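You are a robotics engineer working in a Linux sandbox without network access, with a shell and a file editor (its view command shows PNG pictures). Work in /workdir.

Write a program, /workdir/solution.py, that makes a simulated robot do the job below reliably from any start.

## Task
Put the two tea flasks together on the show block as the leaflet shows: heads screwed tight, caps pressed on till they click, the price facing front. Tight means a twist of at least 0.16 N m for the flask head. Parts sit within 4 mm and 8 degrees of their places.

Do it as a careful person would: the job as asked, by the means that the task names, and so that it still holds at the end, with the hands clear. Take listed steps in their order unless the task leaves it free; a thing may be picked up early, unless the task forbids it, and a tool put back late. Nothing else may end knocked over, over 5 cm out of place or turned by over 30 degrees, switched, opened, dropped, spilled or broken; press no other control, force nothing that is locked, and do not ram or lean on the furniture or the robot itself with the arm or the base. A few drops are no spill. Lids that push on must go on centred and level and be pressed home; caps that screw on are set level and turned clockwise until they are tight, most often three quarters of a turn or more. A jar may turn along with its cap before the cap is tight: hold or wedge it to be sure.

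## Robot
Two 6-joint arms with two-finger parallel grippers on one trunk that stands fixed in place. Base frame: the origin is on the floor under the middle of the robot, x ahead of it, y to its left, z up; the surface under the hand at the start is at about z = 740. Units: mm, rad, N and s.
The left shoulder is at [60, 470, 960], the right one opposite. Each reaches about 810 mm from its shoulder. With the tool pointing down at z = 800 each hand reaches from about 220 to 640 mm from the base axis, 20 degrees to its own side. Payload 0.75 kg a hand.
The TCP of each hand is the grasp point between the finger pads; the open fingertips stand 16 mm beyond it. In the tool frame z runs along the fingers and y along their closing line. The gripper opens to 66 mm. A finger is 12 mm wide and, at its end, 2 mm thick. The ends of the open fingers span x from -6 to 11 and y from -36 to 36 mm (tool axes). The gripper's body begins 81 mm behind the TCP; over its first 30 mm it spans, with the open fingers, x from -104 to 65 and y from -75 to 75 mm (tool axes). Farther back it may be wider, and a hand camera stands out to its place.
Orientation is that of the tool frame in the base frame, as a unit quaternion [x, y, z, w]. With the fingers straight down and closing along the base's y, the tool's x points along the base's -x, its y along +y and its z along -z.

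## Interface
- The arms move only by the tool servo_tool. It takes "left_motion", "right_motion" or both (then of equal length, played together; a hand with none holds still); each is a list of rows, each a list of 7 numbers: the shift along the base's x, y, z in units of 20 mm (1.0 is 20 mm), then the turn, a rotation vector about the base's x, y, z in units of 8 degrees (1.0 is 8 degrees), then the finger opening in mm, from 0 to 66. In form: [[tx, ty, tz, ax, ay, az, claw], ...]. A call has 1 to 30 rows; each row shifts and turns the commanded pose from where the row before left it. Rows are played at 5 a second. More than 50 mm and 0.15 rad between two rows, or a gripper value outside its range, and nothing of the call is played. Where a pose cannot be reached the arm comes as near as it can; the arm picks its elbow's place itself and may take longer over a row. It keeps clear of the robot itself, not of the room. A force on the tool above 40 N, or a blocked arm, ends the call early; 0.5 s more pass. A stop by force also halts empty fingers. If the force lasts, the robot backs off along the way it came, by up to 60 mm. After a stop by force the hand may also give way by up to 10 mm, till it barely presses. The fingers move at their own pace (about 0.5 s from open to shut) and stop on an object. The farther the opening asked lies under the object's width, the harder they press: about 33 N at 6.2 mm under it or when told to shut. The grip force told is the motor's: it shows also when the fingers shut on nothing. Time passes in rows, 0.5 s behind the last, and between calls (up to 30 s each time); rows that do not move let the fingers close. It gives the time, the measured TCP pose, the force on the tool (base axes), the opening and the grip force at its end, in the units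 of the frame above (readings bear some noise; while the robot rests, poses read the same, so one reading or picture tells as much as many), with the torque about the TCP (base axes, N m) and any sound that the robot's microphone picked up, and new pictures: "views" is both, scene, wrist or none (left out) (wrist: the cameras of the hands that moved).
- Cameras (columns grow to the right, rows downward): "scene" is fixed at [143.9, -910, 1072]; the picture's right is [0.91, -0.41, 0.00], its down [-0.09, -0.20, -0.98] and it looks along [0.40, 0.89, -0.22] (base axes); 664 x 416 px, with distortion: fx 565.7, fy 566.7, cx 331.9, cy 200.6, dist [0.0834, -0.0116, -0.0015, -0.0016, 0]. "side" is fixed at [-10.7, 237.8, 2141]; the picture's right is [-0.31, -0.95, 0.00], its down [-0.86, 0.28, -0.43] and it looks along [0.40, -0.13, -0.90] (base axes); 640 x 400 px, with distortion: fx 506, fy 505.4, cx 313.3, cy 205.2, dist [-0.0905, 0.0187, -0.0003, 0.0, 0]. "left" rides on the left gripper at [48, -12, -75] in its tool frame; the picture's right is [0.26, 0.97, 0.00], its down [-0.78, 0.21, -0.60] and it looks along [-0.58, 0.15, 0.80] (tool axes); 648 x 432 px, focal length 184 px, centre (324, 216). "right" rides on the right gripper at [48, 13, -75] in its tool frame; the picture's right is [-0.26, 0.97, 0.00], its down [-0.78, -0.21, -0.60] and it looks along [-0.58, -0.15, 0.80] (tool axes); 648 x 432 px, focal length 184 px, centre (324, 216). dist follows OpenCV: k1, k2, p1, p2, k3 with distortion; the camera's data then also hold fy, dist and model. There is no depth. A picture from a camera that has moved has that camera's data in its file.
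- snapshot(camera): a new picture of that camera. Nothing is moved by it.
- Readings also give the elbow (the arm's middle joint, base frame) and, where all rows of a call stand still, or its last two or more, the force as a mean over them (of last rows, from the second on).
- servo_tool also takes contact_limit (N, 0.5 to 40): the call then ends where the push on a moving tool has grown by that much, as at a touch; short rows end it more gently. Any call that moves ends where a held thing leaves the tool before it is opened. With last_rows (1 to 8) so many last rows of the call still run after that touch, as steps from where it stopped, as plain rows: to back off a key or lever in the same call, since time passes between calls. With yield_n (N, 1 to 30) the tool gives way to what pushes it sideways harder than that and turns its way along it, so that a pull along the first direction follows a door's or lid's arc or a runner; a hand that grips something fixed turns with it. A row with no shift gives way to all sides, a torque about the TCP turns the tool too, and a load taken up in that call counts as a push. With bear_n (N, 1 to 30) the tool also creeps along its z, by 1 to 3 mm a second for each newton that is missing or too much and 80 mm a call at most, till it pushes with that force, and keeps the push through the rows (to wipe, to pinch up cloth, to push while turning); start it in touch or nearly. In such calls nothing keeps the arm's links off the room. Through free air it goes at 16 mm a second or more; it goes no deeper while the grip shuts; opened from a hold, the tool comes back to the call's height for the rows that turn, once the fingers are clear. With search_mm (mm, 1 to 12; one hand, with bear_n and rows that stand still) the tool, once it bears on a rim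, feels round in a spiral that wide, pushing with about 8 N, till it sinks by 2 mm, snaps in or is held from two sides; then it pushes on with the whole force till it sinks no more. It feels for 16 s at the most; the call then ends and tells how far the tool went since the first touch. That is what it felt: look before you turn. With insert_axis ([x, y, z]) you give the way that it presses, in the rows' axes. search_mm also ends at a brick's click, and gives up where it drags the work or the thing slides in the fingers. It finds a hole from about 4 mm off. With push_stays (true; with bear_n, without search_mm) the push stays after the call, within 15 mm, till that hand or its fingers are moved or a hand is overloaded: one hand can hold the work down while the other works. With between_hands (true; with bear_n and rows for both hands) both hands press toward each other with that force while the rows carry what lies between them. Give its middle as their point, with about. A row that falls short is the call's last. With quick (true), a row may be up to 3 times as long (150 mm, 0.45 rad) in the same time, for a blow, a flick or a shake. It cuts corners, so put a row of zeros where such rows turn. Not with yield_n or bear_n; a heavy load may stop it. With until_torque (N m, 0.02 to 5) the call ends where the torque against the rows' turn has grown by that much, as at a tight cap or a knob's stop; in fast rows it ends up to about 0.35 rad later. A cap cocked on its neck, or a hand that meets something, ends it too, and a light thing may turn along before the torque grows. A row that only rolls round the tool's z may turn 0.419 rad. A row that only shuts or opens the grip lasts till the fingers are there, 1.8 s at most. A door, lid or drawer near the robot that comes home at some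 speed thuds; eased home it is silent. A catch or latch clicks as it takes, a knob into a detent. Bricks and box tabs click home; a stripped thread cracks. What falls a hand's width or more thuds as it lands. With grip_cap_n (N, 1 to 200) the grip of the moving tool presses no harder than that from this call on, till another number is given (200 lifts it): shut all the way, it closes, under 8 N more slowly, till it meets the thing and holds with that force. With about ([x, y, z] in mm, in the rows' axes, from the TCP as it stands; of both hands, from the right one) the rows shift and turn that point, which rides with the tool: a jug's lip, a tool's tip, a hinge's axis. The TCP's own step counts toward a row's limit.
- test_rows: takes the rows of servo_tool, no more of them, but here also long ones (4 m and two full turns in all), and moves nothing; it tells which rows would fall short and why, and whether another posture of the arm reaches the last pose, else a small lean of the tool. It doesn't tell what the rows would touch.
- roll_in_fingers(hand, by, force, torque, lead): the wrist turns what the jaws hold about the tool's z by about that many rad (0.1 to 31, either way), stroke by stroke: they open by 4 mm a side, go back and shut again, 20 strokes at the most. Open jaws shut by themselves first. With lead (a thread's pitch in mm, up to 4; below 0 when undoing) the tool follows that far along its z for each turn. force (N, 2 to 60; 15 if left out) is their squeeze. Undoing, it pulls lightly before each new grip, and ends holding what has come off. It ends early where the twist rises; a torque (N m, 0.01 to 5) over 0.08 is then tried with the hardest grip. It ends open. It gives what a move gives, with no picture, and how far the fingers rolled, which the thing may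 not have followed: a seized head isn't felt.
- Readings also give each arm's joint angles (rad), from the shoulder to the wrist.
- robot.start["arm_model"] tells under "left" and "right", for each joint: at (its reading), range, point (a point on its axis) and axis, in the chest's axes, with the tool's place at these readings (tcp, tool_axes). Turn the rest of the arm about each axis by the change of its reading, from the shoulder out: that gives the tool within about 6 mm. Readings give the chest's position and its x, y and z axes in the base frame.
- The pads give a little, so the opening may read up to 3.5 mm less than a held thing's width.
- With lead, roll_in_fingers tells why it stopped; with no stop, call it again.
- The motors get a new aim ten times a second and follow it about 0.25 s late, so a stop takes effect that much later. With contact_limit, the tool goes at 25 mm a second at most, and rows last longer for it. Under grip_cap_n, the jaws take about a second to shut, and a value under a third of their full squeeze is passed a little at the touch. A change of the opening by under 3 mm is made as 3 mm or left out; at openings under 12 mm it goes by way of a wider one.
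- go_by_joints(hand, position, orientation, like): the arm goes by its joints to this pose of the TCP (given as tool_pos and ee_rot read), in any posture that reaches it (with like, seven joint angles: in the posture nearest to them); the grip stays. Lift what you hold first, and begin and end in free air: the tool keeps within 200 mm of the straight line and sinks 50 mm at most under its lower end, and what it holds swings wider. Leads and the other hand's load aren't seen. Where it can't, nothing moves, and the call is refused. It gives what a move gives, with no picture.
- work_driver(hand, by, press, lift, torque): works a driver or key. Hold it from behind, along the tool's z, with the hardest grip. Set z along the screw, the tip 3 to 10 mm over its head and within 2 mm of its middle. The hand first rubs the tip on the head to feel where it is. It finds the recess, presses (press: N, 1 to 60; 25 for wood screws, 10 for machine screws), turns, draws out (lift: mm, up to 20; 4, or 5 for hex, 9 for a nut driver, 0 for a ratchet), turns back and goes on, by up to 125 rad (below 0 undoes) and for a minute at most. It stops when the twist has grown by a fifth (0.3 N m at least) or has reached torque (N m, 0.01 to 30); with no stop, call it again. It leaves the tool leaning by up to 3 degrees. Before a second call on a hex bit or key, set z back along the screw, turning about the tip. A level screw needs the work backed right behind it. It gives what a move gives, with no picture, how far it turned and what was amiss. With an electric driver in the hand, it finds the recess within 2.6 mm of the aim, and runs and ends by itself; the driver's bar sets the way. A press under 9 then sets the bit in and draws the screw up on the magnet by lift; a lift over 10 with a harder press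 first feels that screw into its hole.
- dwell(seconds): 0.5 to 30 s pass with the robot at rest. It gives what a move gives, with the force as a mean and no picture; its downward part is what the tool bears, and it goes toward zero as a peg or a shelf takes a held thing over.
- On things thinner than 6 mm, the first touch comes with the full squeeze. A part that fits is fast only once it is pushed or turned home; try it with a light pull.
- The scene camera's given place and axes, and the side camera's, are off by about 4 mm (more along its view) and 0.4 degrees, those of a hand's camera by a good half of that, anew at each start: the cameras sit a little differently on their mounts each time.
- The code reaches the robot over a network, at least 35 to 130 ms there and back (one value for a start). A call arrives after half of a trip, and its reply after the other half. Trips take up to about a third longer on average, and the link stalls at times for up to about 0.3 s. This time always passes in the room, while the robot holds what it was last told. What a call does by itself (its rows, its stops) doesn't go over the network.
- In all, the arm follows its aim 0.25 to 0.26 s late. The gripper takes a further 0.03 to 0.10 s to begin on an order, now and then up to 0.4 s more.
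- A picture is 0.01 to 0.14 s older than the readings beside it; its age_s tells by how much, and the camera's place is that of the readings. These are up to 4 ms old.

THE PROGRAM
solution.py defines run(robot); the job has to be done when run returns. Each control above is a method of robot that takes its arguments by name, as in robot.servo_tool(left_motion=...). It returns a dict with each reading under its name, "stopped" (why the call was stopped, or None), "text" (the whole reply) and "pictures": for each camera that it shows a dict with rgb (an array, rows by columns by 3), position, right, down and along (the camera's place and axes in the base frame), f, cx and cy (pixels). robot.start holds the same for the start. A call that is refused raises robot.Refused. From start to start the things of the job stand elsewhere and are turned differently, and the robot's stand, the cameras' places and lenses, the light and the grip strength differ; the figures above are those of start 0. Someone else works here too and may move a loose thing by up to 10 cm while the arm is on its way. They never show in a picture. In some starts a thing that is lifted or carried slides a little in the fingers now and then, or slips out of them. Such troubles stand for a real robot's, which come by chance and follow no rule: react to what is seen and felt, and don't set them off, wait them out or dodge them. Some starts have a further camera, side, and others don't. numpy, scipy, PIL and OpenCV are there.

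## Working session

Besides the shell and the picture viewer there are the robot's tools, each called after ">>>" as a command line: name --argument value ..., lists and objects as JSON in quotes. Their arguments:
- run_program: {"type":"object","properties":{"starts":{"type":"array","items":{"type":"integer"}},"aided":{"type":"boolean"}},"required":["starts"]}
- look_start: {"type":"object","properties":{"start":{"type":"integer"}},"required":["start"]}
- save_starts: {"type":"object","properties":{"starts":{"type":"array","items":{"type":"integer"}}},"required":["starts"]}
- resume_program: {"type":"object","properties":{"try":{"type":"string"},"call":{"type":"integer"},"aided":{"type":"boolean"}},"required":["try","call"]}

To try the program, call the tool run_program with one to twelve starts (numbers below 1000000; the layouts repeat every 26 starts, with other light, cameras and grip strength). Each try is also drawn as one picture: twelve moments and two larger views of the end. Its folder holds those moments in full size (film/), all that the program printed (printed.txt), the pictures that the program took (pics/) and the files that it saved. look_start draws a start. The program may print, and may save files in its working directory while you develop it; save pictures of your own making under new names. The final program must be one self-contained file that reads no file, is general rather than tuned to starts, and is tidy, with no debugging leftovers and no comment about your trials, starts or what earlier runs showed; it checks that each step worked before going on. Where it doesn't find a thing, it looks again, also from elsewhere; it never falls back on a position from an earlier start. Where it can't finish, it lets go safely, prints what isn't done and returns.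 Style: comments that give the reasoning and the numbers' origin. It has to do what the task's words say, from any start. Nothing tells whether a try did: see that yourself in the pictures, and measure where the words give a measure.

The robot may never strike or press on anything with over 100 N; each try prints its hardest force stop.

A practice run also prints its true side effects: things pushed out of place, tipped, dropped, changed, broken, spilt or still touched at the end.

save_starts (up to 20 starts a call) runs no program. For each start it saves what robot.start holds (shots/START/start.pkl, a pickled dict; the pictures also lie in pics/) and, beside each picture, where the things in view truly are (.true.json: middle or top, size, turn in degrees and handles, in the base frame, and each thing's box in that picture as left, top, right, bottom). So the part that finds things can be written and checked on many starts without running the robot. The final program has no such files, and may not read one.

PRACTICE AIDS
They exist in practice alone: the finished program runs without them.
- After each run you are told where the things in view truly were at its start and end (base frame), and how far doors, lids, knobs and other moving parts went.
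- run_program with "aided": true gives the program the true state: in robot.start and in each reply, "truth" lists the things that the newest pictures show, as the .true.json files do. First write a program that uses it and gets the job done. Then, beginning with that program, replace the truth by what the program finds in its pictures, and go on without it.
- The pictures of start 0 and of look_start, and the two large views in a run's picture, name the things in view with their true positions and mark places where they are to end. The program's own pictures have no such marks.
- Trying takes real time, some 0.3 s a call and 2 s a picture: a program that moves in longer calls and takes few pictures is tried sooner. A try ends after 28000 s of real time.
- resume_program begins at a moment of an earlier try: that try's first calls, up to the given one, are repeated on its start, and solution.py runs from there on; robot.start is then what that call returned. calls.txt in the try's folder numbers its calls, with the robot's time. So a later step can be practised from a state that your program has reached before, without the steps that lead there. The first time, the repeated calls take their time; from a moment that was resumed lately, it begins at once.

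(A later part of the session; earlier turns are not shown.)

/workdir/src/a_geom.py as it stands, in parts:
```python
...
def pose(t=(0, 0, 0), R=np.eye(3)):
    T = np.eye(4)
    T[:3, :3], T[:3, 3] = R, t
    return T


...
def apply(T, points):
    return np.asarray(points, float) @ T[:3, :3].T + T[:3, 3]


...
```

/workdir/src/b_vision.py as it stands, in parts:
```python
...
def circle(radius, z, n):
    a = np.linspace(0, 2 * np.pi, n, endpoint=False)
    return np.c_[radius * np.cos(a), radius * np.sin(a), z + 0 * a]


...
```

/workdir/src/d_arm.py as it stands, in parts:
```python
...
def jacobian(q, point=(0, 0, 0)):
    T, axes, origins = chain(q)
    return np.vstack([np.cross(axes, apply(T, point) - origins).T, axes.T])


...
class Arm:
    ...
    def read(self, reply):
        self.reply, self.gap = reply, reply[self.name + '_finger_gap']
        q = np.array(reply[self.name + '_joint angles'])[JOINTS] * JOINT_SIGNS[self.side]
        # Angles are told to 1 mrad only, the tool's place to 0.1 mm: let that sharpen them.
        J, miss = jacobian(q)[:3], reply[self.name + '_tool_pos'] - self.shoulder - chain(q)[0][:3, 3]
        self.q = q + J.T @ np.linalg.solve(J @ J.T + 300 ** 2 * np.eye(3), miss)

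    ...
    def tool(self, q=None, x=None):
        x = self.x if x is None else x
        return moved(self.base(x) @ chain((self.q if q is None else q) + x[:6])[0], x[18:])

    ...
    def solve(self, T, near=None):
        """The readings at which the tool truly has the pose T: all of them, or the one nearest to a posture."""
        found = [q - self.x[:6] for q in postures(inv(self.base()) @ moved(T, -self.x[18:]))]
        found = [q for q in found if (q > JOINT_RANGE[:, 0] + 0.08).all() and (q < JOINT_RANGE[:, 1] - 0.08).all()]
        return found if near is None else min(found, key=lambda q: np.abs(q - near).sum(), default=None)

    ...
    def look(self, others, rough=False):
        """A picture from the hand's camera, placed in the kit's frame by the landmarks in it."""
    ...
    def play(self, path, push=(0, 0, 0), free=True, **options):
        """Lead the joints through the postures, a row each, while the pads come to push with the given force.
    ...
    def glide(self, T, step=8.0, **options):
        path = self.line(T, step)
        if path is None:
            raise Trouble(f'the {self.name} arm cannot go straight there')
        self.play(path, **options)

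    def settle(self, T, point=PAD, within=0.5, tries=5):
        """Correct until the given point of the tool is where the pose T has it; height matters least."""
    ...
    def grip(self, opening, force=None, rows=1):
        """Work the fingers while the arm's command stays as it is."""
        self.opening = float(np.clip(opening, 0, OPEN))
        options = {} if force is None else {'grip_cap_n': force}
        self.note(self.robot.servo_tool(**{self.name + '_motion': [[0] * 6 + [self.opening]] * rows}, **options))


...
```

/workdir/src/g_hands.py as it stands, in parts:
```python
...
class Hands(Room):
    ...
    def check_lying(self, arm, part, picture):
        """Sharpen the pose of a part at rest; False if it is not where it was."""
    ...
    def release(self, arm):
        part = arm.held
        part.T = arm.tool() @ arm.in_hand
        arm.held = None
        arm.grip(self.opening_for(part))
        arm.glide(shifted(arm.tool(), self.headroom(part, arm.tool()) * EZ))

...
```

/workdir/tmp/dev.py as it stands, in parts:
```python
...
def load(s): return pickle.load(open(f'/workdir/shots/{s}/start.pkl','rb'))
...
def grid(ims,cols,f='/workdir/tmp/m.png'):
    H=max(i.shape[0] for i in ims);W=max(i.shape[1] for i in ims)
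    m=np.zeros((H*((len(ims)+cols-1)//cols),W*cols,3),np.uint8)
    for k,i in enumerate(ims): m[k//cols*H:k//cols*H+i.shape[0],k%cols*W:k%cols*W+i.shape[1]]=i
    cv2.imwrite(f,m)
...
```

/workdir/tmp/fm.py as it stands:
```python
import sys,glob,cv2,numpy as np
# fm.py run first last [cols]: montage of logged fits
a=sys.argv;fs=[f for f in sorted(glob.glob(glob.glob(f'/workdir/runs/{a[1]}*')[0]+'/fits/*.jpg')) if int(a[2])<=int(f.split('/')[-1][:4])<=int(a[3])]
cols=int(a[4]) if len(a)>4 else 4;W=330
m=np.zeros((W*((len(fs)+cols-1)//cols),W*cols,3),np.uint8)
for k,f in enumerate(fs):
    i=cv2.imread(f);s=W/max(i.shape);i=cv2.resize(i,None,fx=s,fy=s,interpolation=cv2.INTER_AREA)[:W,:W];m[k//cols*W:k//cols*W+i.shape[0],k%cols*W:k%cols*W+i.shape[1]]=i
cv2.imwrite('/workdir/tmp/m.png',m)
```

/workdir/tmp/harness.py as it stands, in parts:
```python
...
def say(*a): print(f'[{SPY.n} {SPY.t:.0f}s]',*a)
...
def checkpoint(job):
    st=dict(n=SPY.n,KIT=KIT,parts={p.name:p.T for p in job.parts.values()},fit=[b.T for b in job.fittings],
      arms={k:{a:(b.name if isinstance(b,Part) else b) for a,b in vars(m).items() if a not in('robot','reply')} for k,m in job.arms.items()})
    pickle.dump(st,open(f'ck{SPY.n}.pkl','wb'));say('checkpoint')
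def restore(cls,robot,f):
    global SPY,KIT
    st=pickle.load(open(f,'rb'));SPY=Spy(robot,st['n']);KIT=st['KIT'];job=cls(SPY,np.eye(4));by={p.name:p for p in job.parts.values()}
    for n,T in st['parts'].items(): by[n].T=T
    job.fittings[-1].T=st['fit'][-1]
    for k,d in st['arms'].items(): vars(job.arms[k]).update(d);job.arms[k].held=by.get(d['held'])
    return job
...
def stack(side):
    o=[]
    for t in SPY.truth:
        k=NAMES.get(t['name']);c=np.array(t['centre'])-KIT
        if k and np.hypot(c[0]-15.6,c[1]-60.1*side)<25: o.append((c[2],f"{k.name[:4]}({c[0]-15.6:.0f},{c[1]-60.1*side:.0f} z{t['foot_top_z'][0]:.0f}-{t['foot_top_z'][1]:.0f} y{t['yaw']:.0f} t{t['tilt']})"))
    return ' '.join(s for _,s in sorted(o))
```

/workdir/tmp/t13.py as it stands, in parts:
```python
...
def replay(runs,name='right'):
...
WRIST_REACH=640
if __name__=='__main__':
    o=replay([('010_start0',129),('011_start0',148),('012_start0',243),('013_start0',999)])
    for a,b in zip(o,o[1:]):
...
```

```bash
cd /workdir; cat runs/017_start0/printed.txt | sed -e 's/stra([^)]*) //' -e 's/carr([^)]*) //' -e 's/boot([^)]*) //'| sed -e 's/\s\+/ /g'; python3 tmp/fm.py 017 0 999 5
```

```text
[274 443s] rest right head True 0.75 166 [ 0.3 -0.2 2.2 0.2 0. ] est-true [ 0.9 -0.5 0.9] tilt 0.1/0 yaw 0/175.0 z [883.0, 921.0]
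[274 443s] right cap plan 4.6125887478758045 [ 0.3 0.5 2.4 0.1 -0.7 -0.1] [ 0.7 0.7 1.3 -0. 0.3 -0.2] tilt 50.00000000000001
[277 461s] rest right cap True 0.78 107 [ 0.6 -0.1 -0.9 -0.6 0.2] est-true [ 1.9 -0.2 -0.4] tilt 0.2/0 yaw -0/-90.0 z [748.0, 766.0]
[278 462s] settle 1 [-0.1 -0.8 -1.6] [-0.4 0.2 0.1]
[280 464s] rest right cap True 0.87 119 [ 0.2 0. 0.7 0. -0.3] est-true [ 2.6 -0.1 -0.1] tilt 0.2/0 yaw -0/-90.0 z [748.0, 766.0]
[283 467s] settle 3 [-0. -0.4 -0.2] [-0.1 -0.1 0.2]
[286 471s] held 0.82 131 [ 0.3 0.2 -0.5 -0.1 -0. 0.1] gap 32.8 est-true [ 1.1 -0.4 -0.3] tilt 0.1/0 yaw 0/-90.0 z [778.0, 796.0]
[286 471s] checkpoint
[290 482s] held 0.73 131 [ 0.1 -0.1 0. -0. 0.4 0. ] gap 32.8 est-true [ 1.8 1.5 -0. ] tilt 1.4/0 yaw 0/-60.0 z [928.0, 947.0]
[290 482s] rest right head True 0.63 172 [-0.5 0.3 -0.2 -0.3 -0.3] est-true [-0.6 0.4 0.8] tilt 0.1/0 yaw 0/175.0 z [883.0, 921.0]
[295 488s] settle 5 [0.2 1.1 1.8] [ 0.4 -0.3 -0.4]
[296 488s] held 0.77 133 [ 0. 0. -0.1 0. -0. -0.1] gap 32.8 est-true [ 1. 1.4 -0.4] tilt 0.4/1 yaw 0/-60.0 z [925.0, 943.0]
[296 488s] rest right head True 0.62 145 [-0.1 -0. 0.5 -0.2 -0.2] est-true [-1. 0.3 1.1] tilt 0.2/0 yaw 0/175.0 z [883.0, 921.0]
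[301 493s] settle 5 [0.5 0.9 1.3] [-0. -0.3 0.3]
[301 493s] checkpoint
[302 494s] 36 [ 0.6 -0.9 39. ] [3.9 1.6 5.9] [-21. 26. -4.] flas(-1,-1 z764-894 y-110 t0) head(-1,-1 z883-921 y175 t0) cap(-2,-3 z924-943 y-61 t1) 
[303 496s] 32 [ 0. 0.3 34.1] [-3. -2.5 1.9] [ 6. -23. 1.] flas(-1,-1 z764-894 y-110 t0) head(-1,-1 z883-921 y175 t0) cap(-3,-2 z919-938 y-60 t1) 
[304 498s] 28 [ 0.2 0.4 31.5] [3.2 3.1 5.5] [-21. 27. 0.] flas(-1,-1 z764-894 y-110 t0) head(-1,-1 z883-921 y175 t0) cap(-3,-2 z916-935 y-60 t2) 
[305 499s] 24 [ 0.6 0.4 28.2] [3.2 3.8 4.9] [-25. 25. 1.] flas(-1,-1 z764-894 y-110 t0) head(-2,-1 z883-921 y175 t0) cap(-2,-1 z913-932 y-60 t2) 
[306 499s] held 0.71 132 [ 0.1 0.2 -0.2 -0.1 -0. 0.2] gap 32.8 est-true [0.1 1.6 0. ] tilt 0.6/1 yaw -0/-60.0 z [912.0, 932.0]
[306 499s] checkpoint
[307 500s] N3 [-0.2 0.2 24.4] [-10.8 -8.3 5.7] [18. -7. -1.] flas(-2,-1 z764-894 y-110 t0) head(-2,-2 z883-921 y175 t0) cap(-3,-2 z909-928 y-60 t1) 
[308 501s] N6 [-0.1 0.5 24.1] [-5.3 -5.3 12.7] [-3. 18. -4.] flas(-2,-1 z764-894 y-110 t0) head(-2,-2 z883-920 y175 t0) cap(-2,-2 z909-928 y-60 t1) 
[309 502s] N9 [-1.8 -1. 24. ] [11.2 9.6 12.3] [ 25. -24. -3.] flas(-2,-2 z763-894 y-110 t1) head(-3,-3 z883-921 y175 t1) cap(-4,-3 z909-928 y-60 t0) 
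[310 503s] N12 [-1.7 -0.6 23.6] [-11.9 -11.7 22.6] [28. 0. -7.] flas(-3,-2 z763-894 y-110 t1) head(-3,-2 z883-921 y175 t1) cap(-4,-3 z909-928 y-60 t1) 
[311 504s] N15 [-1.6 -0.7 21.7] [-8.9 -9.2 27.1] [ 46. -26. -5.] flas(-3,-2 z763-894 y-111 t0) head(-3,-3 z883-920 y175 t0) cap(-4,-3 z909-927 y-61 t0) 
[312 505s] N18 [-2.3 -1. 21.4] [12.6 11.5 27.8] [ 49. -49. 0.] flas(-3,-3 z763-894 y-111 t1) head(-4,-3 z883-920 y175 t1) cap(-4,-3 z909-927 y-61 t0) 
 ! 313 servo_tool stopped in row 2 (right hand): the force on the tool passed its limit at 40 N (the readings are from after the stop); the commanded pose is now the measured one [('stops so far', '1, the hardest at 40 N'), ('stopped in row 2 (right hand)', 'the force on the tool passed its limit at 40 N (the readings are from after the stop); the commanded pose is now the measured one')]
Traceback (most recent call last):
 File "<string>", line 80, in run
 File "solution.py", line 28, in run
 arm.play([arm.solve(aim(24),arm.q)]*2,(0,0,-N),free=False); rep(f'N{N}')
 ~~~~~~~~^^^^^^^^^^^^^^^^^^^^^^^^^^^^^^^^^^^^^^^^^^^^^^^^^^
 File "/workdir/src/d_arm.py", line 243, in play
 raise Trouble(f'the {self.name} arm stopped: {cut_short}')
<run_path>.Trouble: the right arm stopped: stopped in row 2 (right hand): the force on the tool passed its limit at 40 N (the readings are from after the stop); the commanded pose is now the measured one
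```

```bash
cd /workdir; python3 -c "
import pickle
l=pickle.load(open('runs/017_start0/log.pkl','rb'))
for n,name,k,r in l:
    if n>=305: print(n,name,[x for x in r['text'].splitlines() if not x.startswith(('left','chest','right_j','right_el','right_ee','right_tool','right_cont','right_torq'))],[ (t['centre'],t['foot_top_z']) for t in r['truth'] if t['name']=='spout cap' and t['centre'][2]>800])
"; tail -5 runs/017_start0/calls.txt
```

```text
305 servo_tool ['time_s: 499.3', 'right_finger_gap: 32.8', 'right_grip_force: 19.5', "right joints allow a turn about the tool's z of: [3.142, -2.793]"] [([589.0, -61.0, 923.0], [913.0, 932.0])]
306 snapshot ['taken'] [([589.0, -62.0, 922.0], [912.0, 932.0])]
307 servo_tool ['time_s: 500.4', 'right_finger_gap: 32.8', 'right_grip_force: 19.0', "right joints allow a turn about the tool's z of: [3.142, -2.793]"] [([588.0, -62.0, 919.0], [909.0, 928.0])]
308 servo_tool ['time_s: 501.4', 'right_finger_gap: 32.8', 'right_grip_force: 19.5', "right joints allow a turn about the tool's z of: [3.142, -2.793]"] [([589.0, -62.0, 918.0], [909.0, 928.0])]
309 servo_tool ['time_s: 502.4', 'right_finger_gap: 32.8', 'right_grip_force: 19.3', "right joints allow a turn about the tool's z of: [3.142, -2.793]"] [([587.0, -63.0, 919.0], [909.0, 928.0])]
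310 servo_tool ['time_s: 503.4', 'right_finger_gap: 32.8', 'right_grip_force: 19.8', "right joints allow a turn about the tool's z of: [3.142, -2.793]"] [([587.0, -63.0, 918.0], [909.0, 928.0])]
311 servo_tool ['time_s: 504.4', 'right_finger_gap: 32.8', 'right_grip_force: 19.5', "right joints allow a turn about the tool's z of: [3.142, -2.793]"] [([587.0, -63.0, 918.0], [909.0, 927.0])]
312 servo_tool ['time_s: 505.4', 'right_finger_gap: 32.8', 'right_grip_force: 19.4', "right joints allow a turn about the tool's z of: [3.142, -2.793]"] [([587.0, -63.0, 918.0], [909.0, 927.0])]
313 servo_tool ['time_s: 506.7', 'right_finger_gap: 32.8', 'right_grip_force: 19.1', "right joints allow a turn about the tool's z of: [3.142, -2.967]", 'stops so far: 1, the hardest at 40 N', 'stopped in row 2 (right hand): the force on the tool passed its limit at 40 N (the readings are from after the stop); the commanded pose is now the measured one'] [([587.0, -63.0, 919.0], [910.0, 928.0])]
309 502.4 s servo_tool
310 503.4 s servo_tool
311 504.4 s servo_tool
312 505.4 s servo_tool
313 506.7 s servo_tool
```

View /workdir/tmp/m.png

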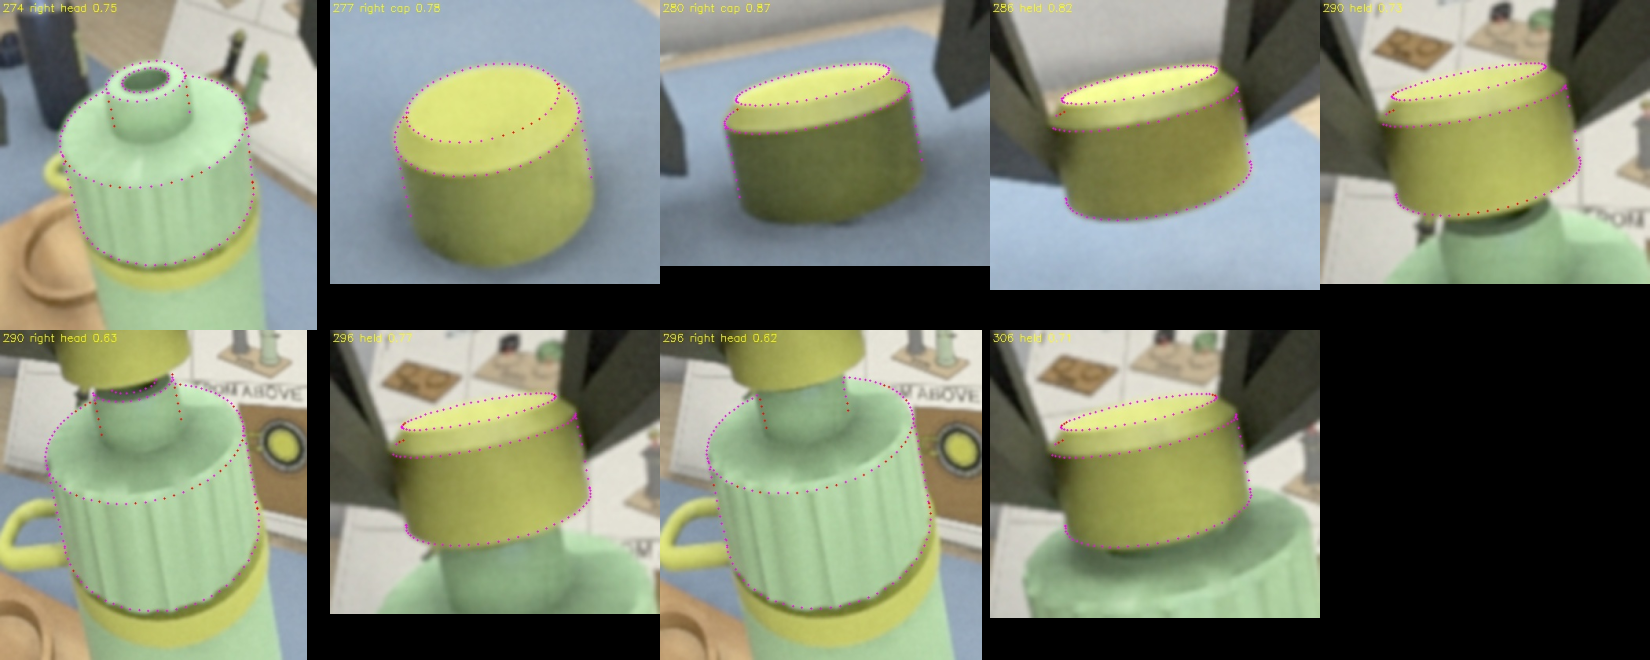

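View /workdir/runs/017_start0/film.png

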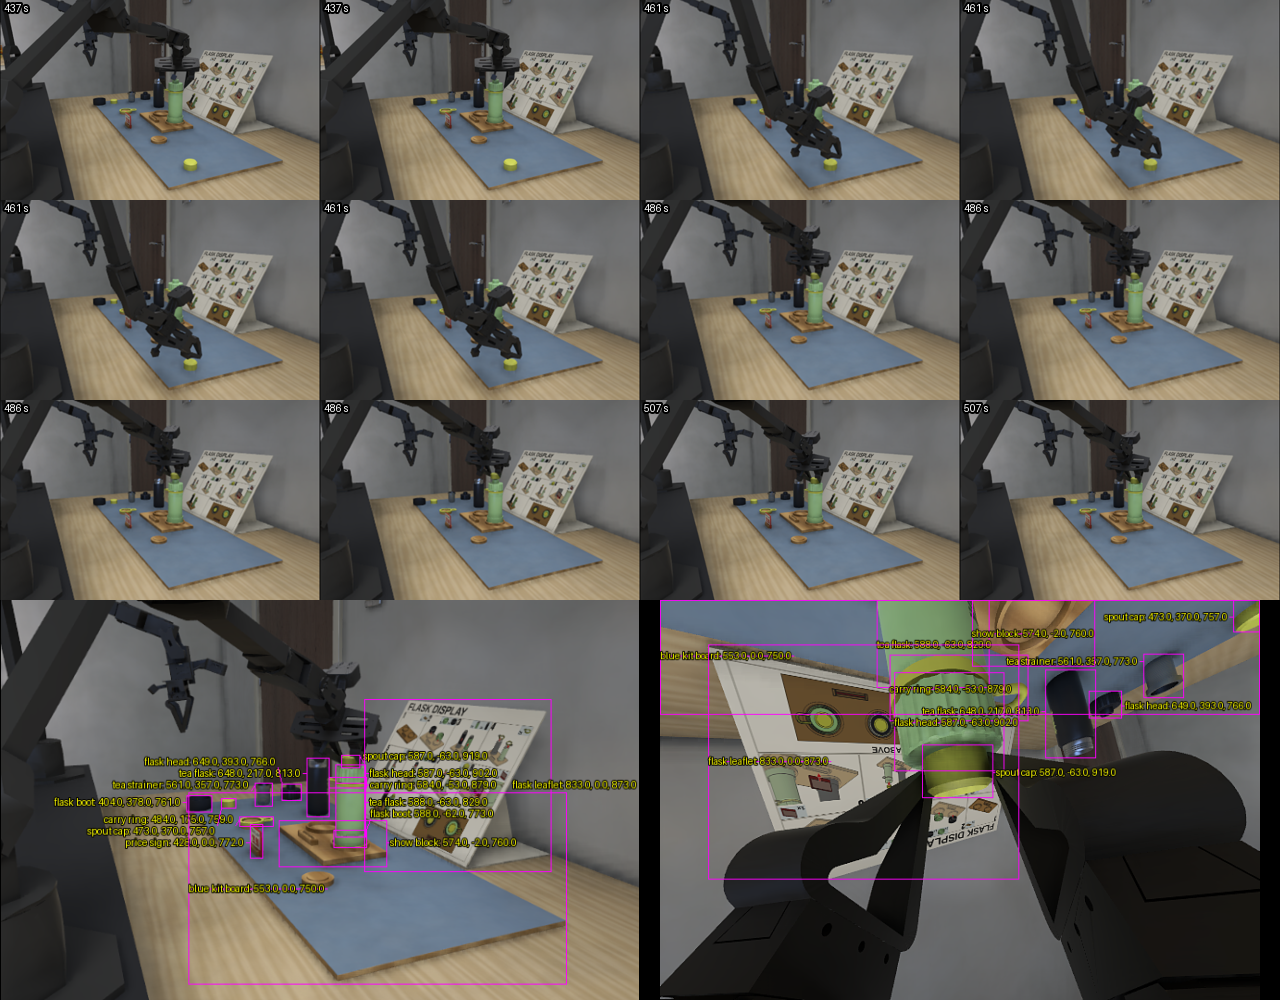

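```bash
cd /workdir; cat > solution.py <<'E'
exec(open('/workdir/tmp/harness.py').read())
@guarded
def run(robot):
    job=restore(Hands,robot,'/workdir/runs/017_start0/ck306.pkl')
    arm=job.arms[-1]; P=lambda k:job.parts[k,-1]
    F=lambda:(np.array(arm.reply['right_contact_force']),np.array(arm.reply['right_torque'])*100)
    flask=P(FLASK); head=P(HEAD); cap=P(CAP)
    for e in arm.extra_lag.values(): e[:]=0
    aim=lambda h: pose(apply(head.T,h*EZ))@inv(arm.in_hand)
    def rep(tag): say(tag,apply(arm.tool(),tip)-head.T[:3,3],*F(),stack(-1),arm.heard)
    tip=arm.in_hand[:3,3]
    arm.grip(0,33,rows=2)
    for N in (4,8,12):
        arm.play([arm.solve(aim(24),arm.q)]*2,(0,0,-N),free=False); rep(f'N{N}')
    arm.play([arm.solve(aim(24),arm.q)]*4,free=False); rep('relax')
    arm.glide(aim(32)); rep('pull')
    arm.glide(aim(23),step=3); rep('down')
    job.release(arm); job.check_lying(arm,cap,job.look(arm)); rep('end')
    arm.grip(0,33,rows=2); tip=np.array([5,0,16.]); checkpoint(job)
    R=arm.tool()[:3,:3]; top=apply(cap.T,18*EZ)
    at=lambda h:pose(top+h*EZ-R@tip,R)
    arm.glide(at(8)); arm.settle(at(5),tip); rep('above'); job.look(arm); arm.glide(at(-1),step=2,free=False); rep('touch'); checkpoint(job)
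    for N in (4,8,12,15,18,21,24,27,30):
        arm.play([arm.solve(at(0),arm.q)]*2,(0,0,-N),free=False); rep(f'N{N}')
E
```

```text
(no output)
```

>>> resume_program --try "017_start0" --call 306 --aided true

```text
start 0: the program ran to its end; ended at 523 s after 22 calls; force stops 1, the hardest at 45 N; side effects: fl cap green is still touched; picture: runs/018_start0/film.png
truly, at the start (base frame, mm): flask boot middle [404.0, 378.0, 761.0], turned -73.0 degrees; tea flask middle [648.0, 217.0, 813.0], turned 51.0 degrees; tea strainer middle [561.0, 357.0, 773.0], turned 26.0 degrees; carry ring middle [484.0, 175.0, 759.0], turned 0.0 degrees; flask boot middle [323.0, -112.0, 753.0], turned 39.0 degrees; tea flask middle [634.0, -217.0, 813.0], turned 39.0 degrees; tea strainer middle [709.0, -303.0, 773.0], turned -123.0 degrees; carry ring middle [484.0, -175.0, 759.0], turned 0.0 degrees; price sign middle [428.0, 0.0, 772.0], turned -90.0 degrees; flask head middle [649.0, 393.0, 766.0], turned -23.0 degrees; spout cap middle [473.0, 370.0, 757.0], turned -90.0 degrees; flask head middle [659.0, -396.0, 766.0], turned 137.0 degrees; spout cap middle [473.0, -370.0, 757.0], turned -90.0 degrees
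truly, at the end (base frame, mm): flask boot middle [404.0, 378.0, 761.0], turned -73.0 degrees; tea flask middle [648.0, 217.0, 813.0], turned 51.0 degrees; tea strainer middle [561.0, 357.0, 773.0], turned 26.0 degrees; carry ring middle [484.0, 175.0, 759.0], turned 0.0 degrees; flask boot middle [589.0, -62.0, 773.0], turned -36.0 degrees; tea flask middle [589.0, -61.0, 829.0], turned -110.0 degrees; carry ring middle [586.0, -52.0, 879.0], turned 112.0 degrees; price sign middle [428.0, 0.0, 772.0], turned -90.0 degrees; flask head middle [649.0, 393.0, 766.0], turned -23.0 degrees; spout cap middle [473.0, 370.0, 757.0], turned -90.0 degrees; flask head middle [589.0, -61.0, 902.0], turned 175.0 degrees; spout cap middle [589.0, -61.0, 918.0], turned -61.0 degrees; show block middle [574.0, -2.0, 760.0], turned -91.0 degrees; blue kit board middle [553.0, 0.0, 750.0], turned -90.0 degrees; flask leaflet middle [833.0, 0.0, 873.0], turned -90.0 degrees
0) flas(-2,-1 z764-894 y-110 t0) carr(-5,8 z876-882 y112 t0) head(-2,-1 z883-920 y175 t0) cap(-2,-1 z910-928 y-60 t0) 
[317 512s] checkpoint
[321 516s]   settle 3 [-0.2  0.1 -0.5] [ 0.1 -0.   0. ]
[321 516s] above [ 1.6  1.1 47.9] [14.  12.2 -1.7] [-26.  24.   1.] boot(-2,-2 z760-786 y-36 t0) flas(-2,-1 z764-894 y-110 t0) carr(-5,8 z876-882 y112 t0) head(-2,-1 z883-920 y175 t0) cap(-2,-1 z910-928 y-60 t0) 
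[323 518s] touch [ 3.9  1.7 46.9] [1.3 3.4 8.5] [-22.  24.   0.] boot(-2,-2 z760-786 y-36 t0) flas(-1,-1 z764-894 y-110 t0) carr(-5,8 z875-882 y112 t0) head(-1,-1 z883-920 y175 t0) cap(-2,-1 z910-928 y-60 t0) 
[323 518s] checkpoint
[324 519s] N4 [ 3.6  1.6 45.9] [ 8.1  5.3 17.2] [ 5. 10. -6.] boot(-2,-2 z760-786 y-36 t0) flas(-2,-1 z764-894 y-110 t0) carr(-5,8 z875-882 y112 t0) head(-1,-1 z883-920 y175 t0) cap(-2,-2 z909-927 y-60 t0) 
[325 520s] N8 [ 3.1  1.4 45.5] [12.3  7.8 25.9] [10. 10. -5.] boot(-2,-2 z760-786 y-36 t0) flas(-1,-1 z763-894 y-110 t0) carr(-5,8 z875-882 y112 t0) head(-1,-1 z883-920 y175 t0) cap(-2,-1 z908-928 y-60 t1) 
   ! 326 servo_tool None [('heard', 'snap')]
[326 521s] N12 [ 2.2  1.3 44.5] [ 5.6  2.6 31.6] [ 44. -17.  -6.] boot(-2,-2 z760-786 y-36 t0) flas(-2,-1 z763-893 y-110 t0) carr(-5,8 z875-882 y112 t0) head(-2,-1 z883-920 y175 t0) cap(-2,-1 z908-926 y-61 t0) heard: snap
[327 522s] N15 [ 0.9  2.3 44.4] [ 9.8  6.5 37.1] [ 55. -40.  -5.] boot(-2,-2 z760-786 y-36 t0) flas(-2,-1 z763-893 y-110 t0) carr(-5,8 z875-882 y112 t0) head(-2,-1 z883-920 y175 t0) cap(-2,-1 z908-926 y-61 t0) heard: snap
   ! 328 servo_tool stopped in row 2 (right hand): the force on the tool passed its limit at 45 N (the readings are from after the stop); the commanded pose is now the measured one [('stops so far', '1, the hardest at 45 N'), ('stopped in row 2 (right hand)', 'the force on the tool passed its limit at 45 N (the readings are from after the stop); the commanded pose is now the measured one')]
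Traceback (most recent call last):
  File "<string>", line 80, in run
  File "solution.py", line 24, in run
    arm.play([arm.solve(at(0),arm.q)]*2,(0,0,-N),free=False); rep(f'N{N}')
    ~~~~~~~~^^^^^^^^^^^^^^^^^^^^^^^^^^^^^^^^^^^^^^^^^^^^^^^^
  File "/workdir/src/d_arm.py", line 243, in play
    raise Trouble(f'the {self.name} arm stopped: {cut_short}')
<run_path>.Trouble: the right arm stopped: stopped in row 2 (right hand): the force on the tool passed its limit at 45 N (the readings are from after the stop); the commanded pose is now the measured one
```

```bash
cd /workdir; cat runs/018_start0/printed.txt | sed -e 's/stra([^)]*) //' -e 's/carr([^)]*) //' -e 's/boot([^)]*) //'| sed -e 's/\s\+/ /g'
```

```text
[308 501s] N4 [ 0.8 0.2 24.1] [-10.6 -6.4 12.2] [-16. 14. 2.] flas(-1,-1 z764-894 y-110 t0) head(-1,-2 z883-920 y175 t0) cap(-2,-2 z909-928 y-60 t1) 
[309 502s] N8 [ 0.7 0.5 24. ] [ 0.7 0.9 20.1] [-27. 30. 1.] flas(-1,-1 z764-894 y-110 t0) head(-2,-1 z883-920 y175 t0) cap(-2,-2 z909-928 y-60 t1) 
[310 503s] N12 [-1. -0.6 24.1] [ 3.3 1.4 16.3] [ 40. -23. -5.] flas(-2,-2 z763-894 y-110 t1) head(-3,-2 z883-921 y175 t1) cap(-3,-3 z909-928 y-60 t1) 
[311 505s] relax [ 1.5 1.3 25. ] [-6.1 -4.8 2.8] [-24. 15. -1.] flas(-1,-1 z764-894 y-110 t0) head(-1,-1 z883-921 y175 t0) cap(-1,0 z910-929 y-60 t1) 
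[312 506s] pull [ 0.8 -0.4 28.2] [-1.3 -2.4 -8.2] [ 24. -17. 1.] flas(-2,-2 z764-894 y-110 t0) head(-2,-2 z883-921 y175 t0) cap(-1,-2 z914-932 y-60 t1) 
[313 507s] down [ 0.6 0.6 24.6] [3.2 2.1 6.2] [-22. 26. 1.] flas(-2,-1 z764-894 y-110 t0) head(-1,-1 z883-920 y175 t0) cap(-2,-2 z910-929 y-60 t1) 
[316 510s] rest right cap True 0.64 136 [ 0.3 0.2 -0.4 -0.5 0.9] est-true [ 1.5 1.5 -0.8] tilt 0.2/0 yaw -0/-60.0 z [910.0, 928.0]
[316 510s] end [-0.8 3.1 53. ] [ 1.4 1.4 -6.7] [ 18. -28. -3.] flas(-2,-1 z764-894 y-110 t0) head(-2,-1 z883-920 y175 t0) cap(-2,-1 z910-928 y-60 t0) 
[317 512s] checkpoint
[321 516s] settle 3 [-0.2 0.1 -0.5] [ 0.1 -0. 0. ]
[321 516s] above [ 1.6 1.1 47.9] [14. 12.2 -1.7] [-26. 24. 1.] flas(-2,-1 z764-894 y-110 t0) head(-2,-1 z883-920 y175 t0) cap(-2,-1 z910-928 y-60 t0) 
[323 518s] touch [ 3.9 1.7 46.9] [1.3 3.4 8.5] [-22. 24. 0.] flas(-1,-1 z764-894 y-110 t0) head(-1,-1 z883-920 y175 t0) cap(-2,-1 z910-928 y-60 t0) 
[323 518s] checkpoint
[324 519s] N4 [ 3.6 1.6 45.9] [ 8.1 5.3 17.2] [ 5. 10. -6.] flas(-2,-1 z764-894 y-110 t0) head(-1,-1 z883-920 y175 t0) cap(-2,-2 z909-927 y-60 t0) 
[325 520s] N8 [ 3.1 1.4 45.5] [12.3 7.8 25.9] [10. 10. -5.] flas(-1,-1 z763-894 y-110 t0) head(-1,-1 z883-920 y175 t0) cap(-2,-1 z908-928 y-60 t1) 
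 ! 326 servo_tool None [('heard', 'snap')]
[326 521s] N12 [ 2.2 1.3 44.5] [ 5.6 2.6 31.6] [ 44. -17. -6.] flas(-2,-1 z763-893 y-110 t0) head(-2,-1 z883-920 y175 t0) cap(-2,-1 z908-926 y-61 t0) heard: snap
[327 522s] N15 [ 0.9 2.3 44.4] [ 9.8 6.5 37.1] [ 55. -40. -5.] flas(-2,-1 z763-893 y-110 t0) head(-2,-1 z883-920 y175 t0) cap(-2,-1 z908-926 y-61 t0) heard: snap
 ! 328 servo_tool stopped in row 2 (right hand): the force on the tool passed its limit at 45 N (the readings are from after the stop); the commanded pose is now the measured one [('stops so far', '1, the hardest at 45 N'), ('stopped in row 2 (right hand)', 'the force on the tool passed its limit at 45 N (the readings are from after the stop); the commanded pose is now the measured one')]
Traceback (most recent call last):
 File "<string>", line 80, in run
 File "solution.py", line 24, in run
 arm.play([arm.solve(at(0),arm.q)]*2,(0,0,-N),free=False); rep(f'N{N}')
 ~~~~~~~~^^^^^^^^^^^^^^^^^^^^^^^^^^^^^^^^^^^^^^^^^^^^^^^^
 File "/workdir/src/d_arm.py", line 243, in play
 raise Trouble(f'the {self.name} arm stopped: {cut_short}')
<run_path>.Trouble: the right arm stopped: stopped in row 2 (right hand): the force on the tool passed its limit at 45 N (the readings are from after the stop); the commanded pose is now the measured one
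```

```bash
cd /workdir; cat > tmp/t14.py <<'E'
import sys; sys.argv=['',0,0]
exec(open('/workdir/tmp/t13.py').read().split("if __name__")[0])
b=[('010_start0',129),('011_start0',148),('012_start0',243),('013_start0',251)]
o=replay(b[:-1]+[('013_start0',999)])+[r for r in replay(b+[('014_start0',271),('017_start0',306),('018_start0',327)]) if r['n']>251]
import matplotlib; matplotlib.use('Agg'); import matplotlib.pyplot as plt
E
python3 -c "import matplotlib" ; sed -i '$d' tmp/t14.py; cat >> tmp/t14.py <<'E'
lag=np.array([r['qc'][-1]-r['q'] for r in o])*1000
tau=np.array([-(jacobian(r['q']).T@np.r_[r['F']/1000,r['M']]) for r in o])
q=np.array([r['q'] for r in o])
ims=[]
for j in range(6):
    im=np.full((400,500,3),255,np.uint8);x=lag[:,j];y=tau[:,j]
    for a,c,qq in zip(x,y,q): cv2.circle(im,(int(20+460*(a-x.min())/np.ptp(x)),int(380-360*(c-y.min())/np.ptp(y))),2,(0,0,255) if abs(qq[4])<.45 else (0,0,0),-1)
    cv2.putText(im,f'j{j} lag {x.min():.0f}..{x.max():.0f} tau {y.min():.2f}..{y.max():.2f}',(5,15),0,.5,(0,0,0));ims.append(im)
    A=np.c_[x,np.ones(len(x)),np.sin(q[:,1]+.2) if j==1 else 0*x];s=np.linalg.lstsq(A,y,rcond=None)[0];print(j,s*[1000,1,1],np.std(A@s-y))
grid(ims,3)
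E
python3 tmp/t14.py
```

```text
0 [192.6  -0.3   0. ] 1.0491139489390233
1 [116.7   3.    0.9] 3.222409435761199
2 [314.7   0.5   0. ] 2.94790676568623
3 [9.7 0.  0. ] 0.325035621089691
4 [10.7 -0.1  0. ] 2.88216311416174
5 [ 0.3 -0.   0. ] 0.06654819582960327Traceback (most recent call last):
  File "<string>", line 1, in <module>
    import matplotlib
ModuleNotFoundError: No module named 'matplotlib'
```

View /workdir/tmp/m.png

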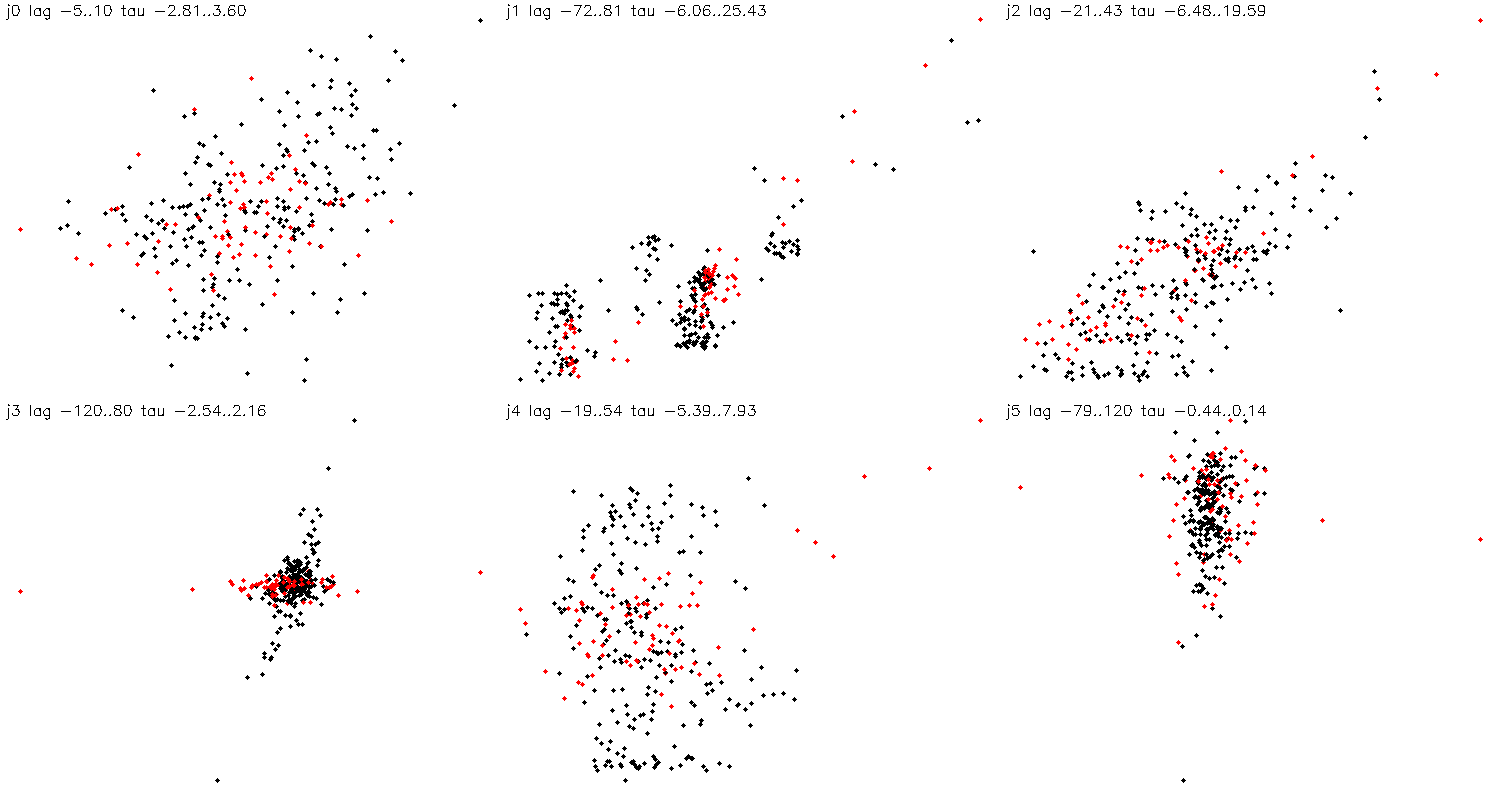

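```bash
cd /workdir; cat > tmp/t14.py <<'E'
import sys; sys.argv=['',0,0]
exec(open('/workdir/tmp/t13.py').read().split("if __name__")[0])
b=[('010_start0',129),('011_start0',148),('012_start0',243),('013_start0',251)]
o=replay(b[:-1]+[('013_start0',999)])+[r for r in replay(b+[('014_start0',271),('017_start0',306),('018_start0',327)]) if r['n']>251]
lag=np.array([r['qc'][-1]-r['q'] for r in o])*1000
q=np.array([r['q'] for r in o])
ims=[]
for pt in (0,-200):
  tau=np.array([-(jacobian(r['q'],(0,0,pt))[:3].T@r['F']/1000) for r in o])
  for j in range(3):
    im=np.full((400,500,3),255,np.uint8);x=lag[:,j];y=tau[:,j]
    for a,c,qq,r in zip(x,y,q,o): cv2.circle(im,(int(20+460*(a-x.min())/np.ptp(x)),int(380-360*(c-y.min())/np.ptp(y))),2,(0,0,255) if r['F'][2]>8 else (0,0,0),-1)
    cv2.putText(im,f'j{j} lag {x.min():.0f}..{x.max():.0f} tau {y.min():.2f}..{y.max():.2f}',(5,15),0,.5,(0,0,0));ims.append(im)
    A=np.c_[x,np.ones(len(x)),np.sin(q[:,1]+.2) if j==1 else 0*x];s=np.linalg.lstsq(A,y,rcond=None)[0];print(j,s*[1000,1,1],np.std(A@s-y))
grid(ims,3)
for r,l in zip(o,lag):
    if r['F'][2]>11: print(r['n'],r['F'],l,(jacobian(r['q'],PAD)[2]*-1).round(0))
E
python3 tmp/t14.py
```

```text
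0 [205.6  -0.4   0. ] 1.1066206932866196
1 [115.7   3.1   0.7] 3.3369967856937524
2 [319.8   0.4   0. ] 3.0819458210732176
0 [93.5 -0.2  0. ] 0.41931351659539995
1 [140.5   0.7   4.3] 1.0730760888565258
2 [154.1   0.5   0. ] 1.4767047967692115
177 [ 4.8  3.2 13.6] [  1.8  19.   -4.5 -13.7  15.1   0.1] [ -0. 668. 395. -51.  90.   0.]
190 [ 2.9  3.3 14.6] [ -1.   21.6   0.6 -14.8  16.6   5.4] [ -0. 668. 395. -51.  90.   0.]
224 [-7.4 -5.6 12.9] [  4.2  14.   13.4 -10.4   6.6   3.3] [ -0. 669. 395. -51.  90.   0.]
252 [12.8  8.5 15.8] [  1.9   9.2  17.  -21.   12.    7.9] [ -0. 668. 395. -50.  91.   1.]
253 [16.1 11.5 17.7] [  8.1   6.1  26.8 -14.8   8.   26.9] [ -0. 671. 411.  -9. 115.   1.]
254 [-13.  -13.6  20.1] [ 4.9 46.  21.4  5.3 16.4 15.2] [ -0. 673. 412.  38. 111.   1.]
255 [-15.1 -18.2  19.7] [ 7.8 52.1  8.1 14.  22.6 23.7] [ -0. 670. 396.  81.  82.   0.]
264 [11.1  7.8 35.3] [  3.6  71.4  28.  -34.5  19.7  -8.2] [ -0. 669. 396. -49.  91.   0.]
265 [15.6  9.6 23.9] [  7.4  35.1  28.7 -11.4  17.1  18.7] [ -0. 667. 409.  -8. 113.   1.]
266 [-19.4 -19.9  26.2] [ 9.6 76.6 22.7  1.8 24.7 27. ] [ -0. 670. 410.  37. 109.   1.]
267 [-18.  -22.   26.4] [10.4 80.1 13.7 25.4 24.3 22.6] [ -0. 667. 395.  80.  81.   0.]
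308 [-10.6  -6.4  12.2] [  0.   15.5  -4.2 -23.8  17.8  19.1] [ -0. 672. 440.  -0. 161.   1.]
309 [ 0.7  0.9 20.1] [ 2.9 38.4  6.8 -8.9 30.6  7.1] [ -0. 673. 441.   1. 161.   1.]
310 [ 3.3  1.4 16.3] [ 2.5 20.2 16.6 -4.9 27.8  1.1] [ -0. 671. 439.   1. 159.   1.]
324 [ 8.1  5.3 17.2] [  4.4  15.5  19.4 -10.5  24.8   7.8] [ -0. 668. 444.  -2. 162.   1.]
325 [12.3  7.8 25.9] [  4.   39.1  28.4 -10.2  35.6   5.8] [ -0. 667. 444.  -2. 162.   1.]
326 [ 5.6  2.6 31.6] [  2.1  62.6  36.5   3.1  45.8 -10.2] [ -0. 666. 443.  -2. 162.   1.]
327 [ 9.8  6.5 37.1] [ 2.4 80.7 42.6 -9.3 53.9  4.8] [ -0. 666. 443.  -3. 161.   1.]
```

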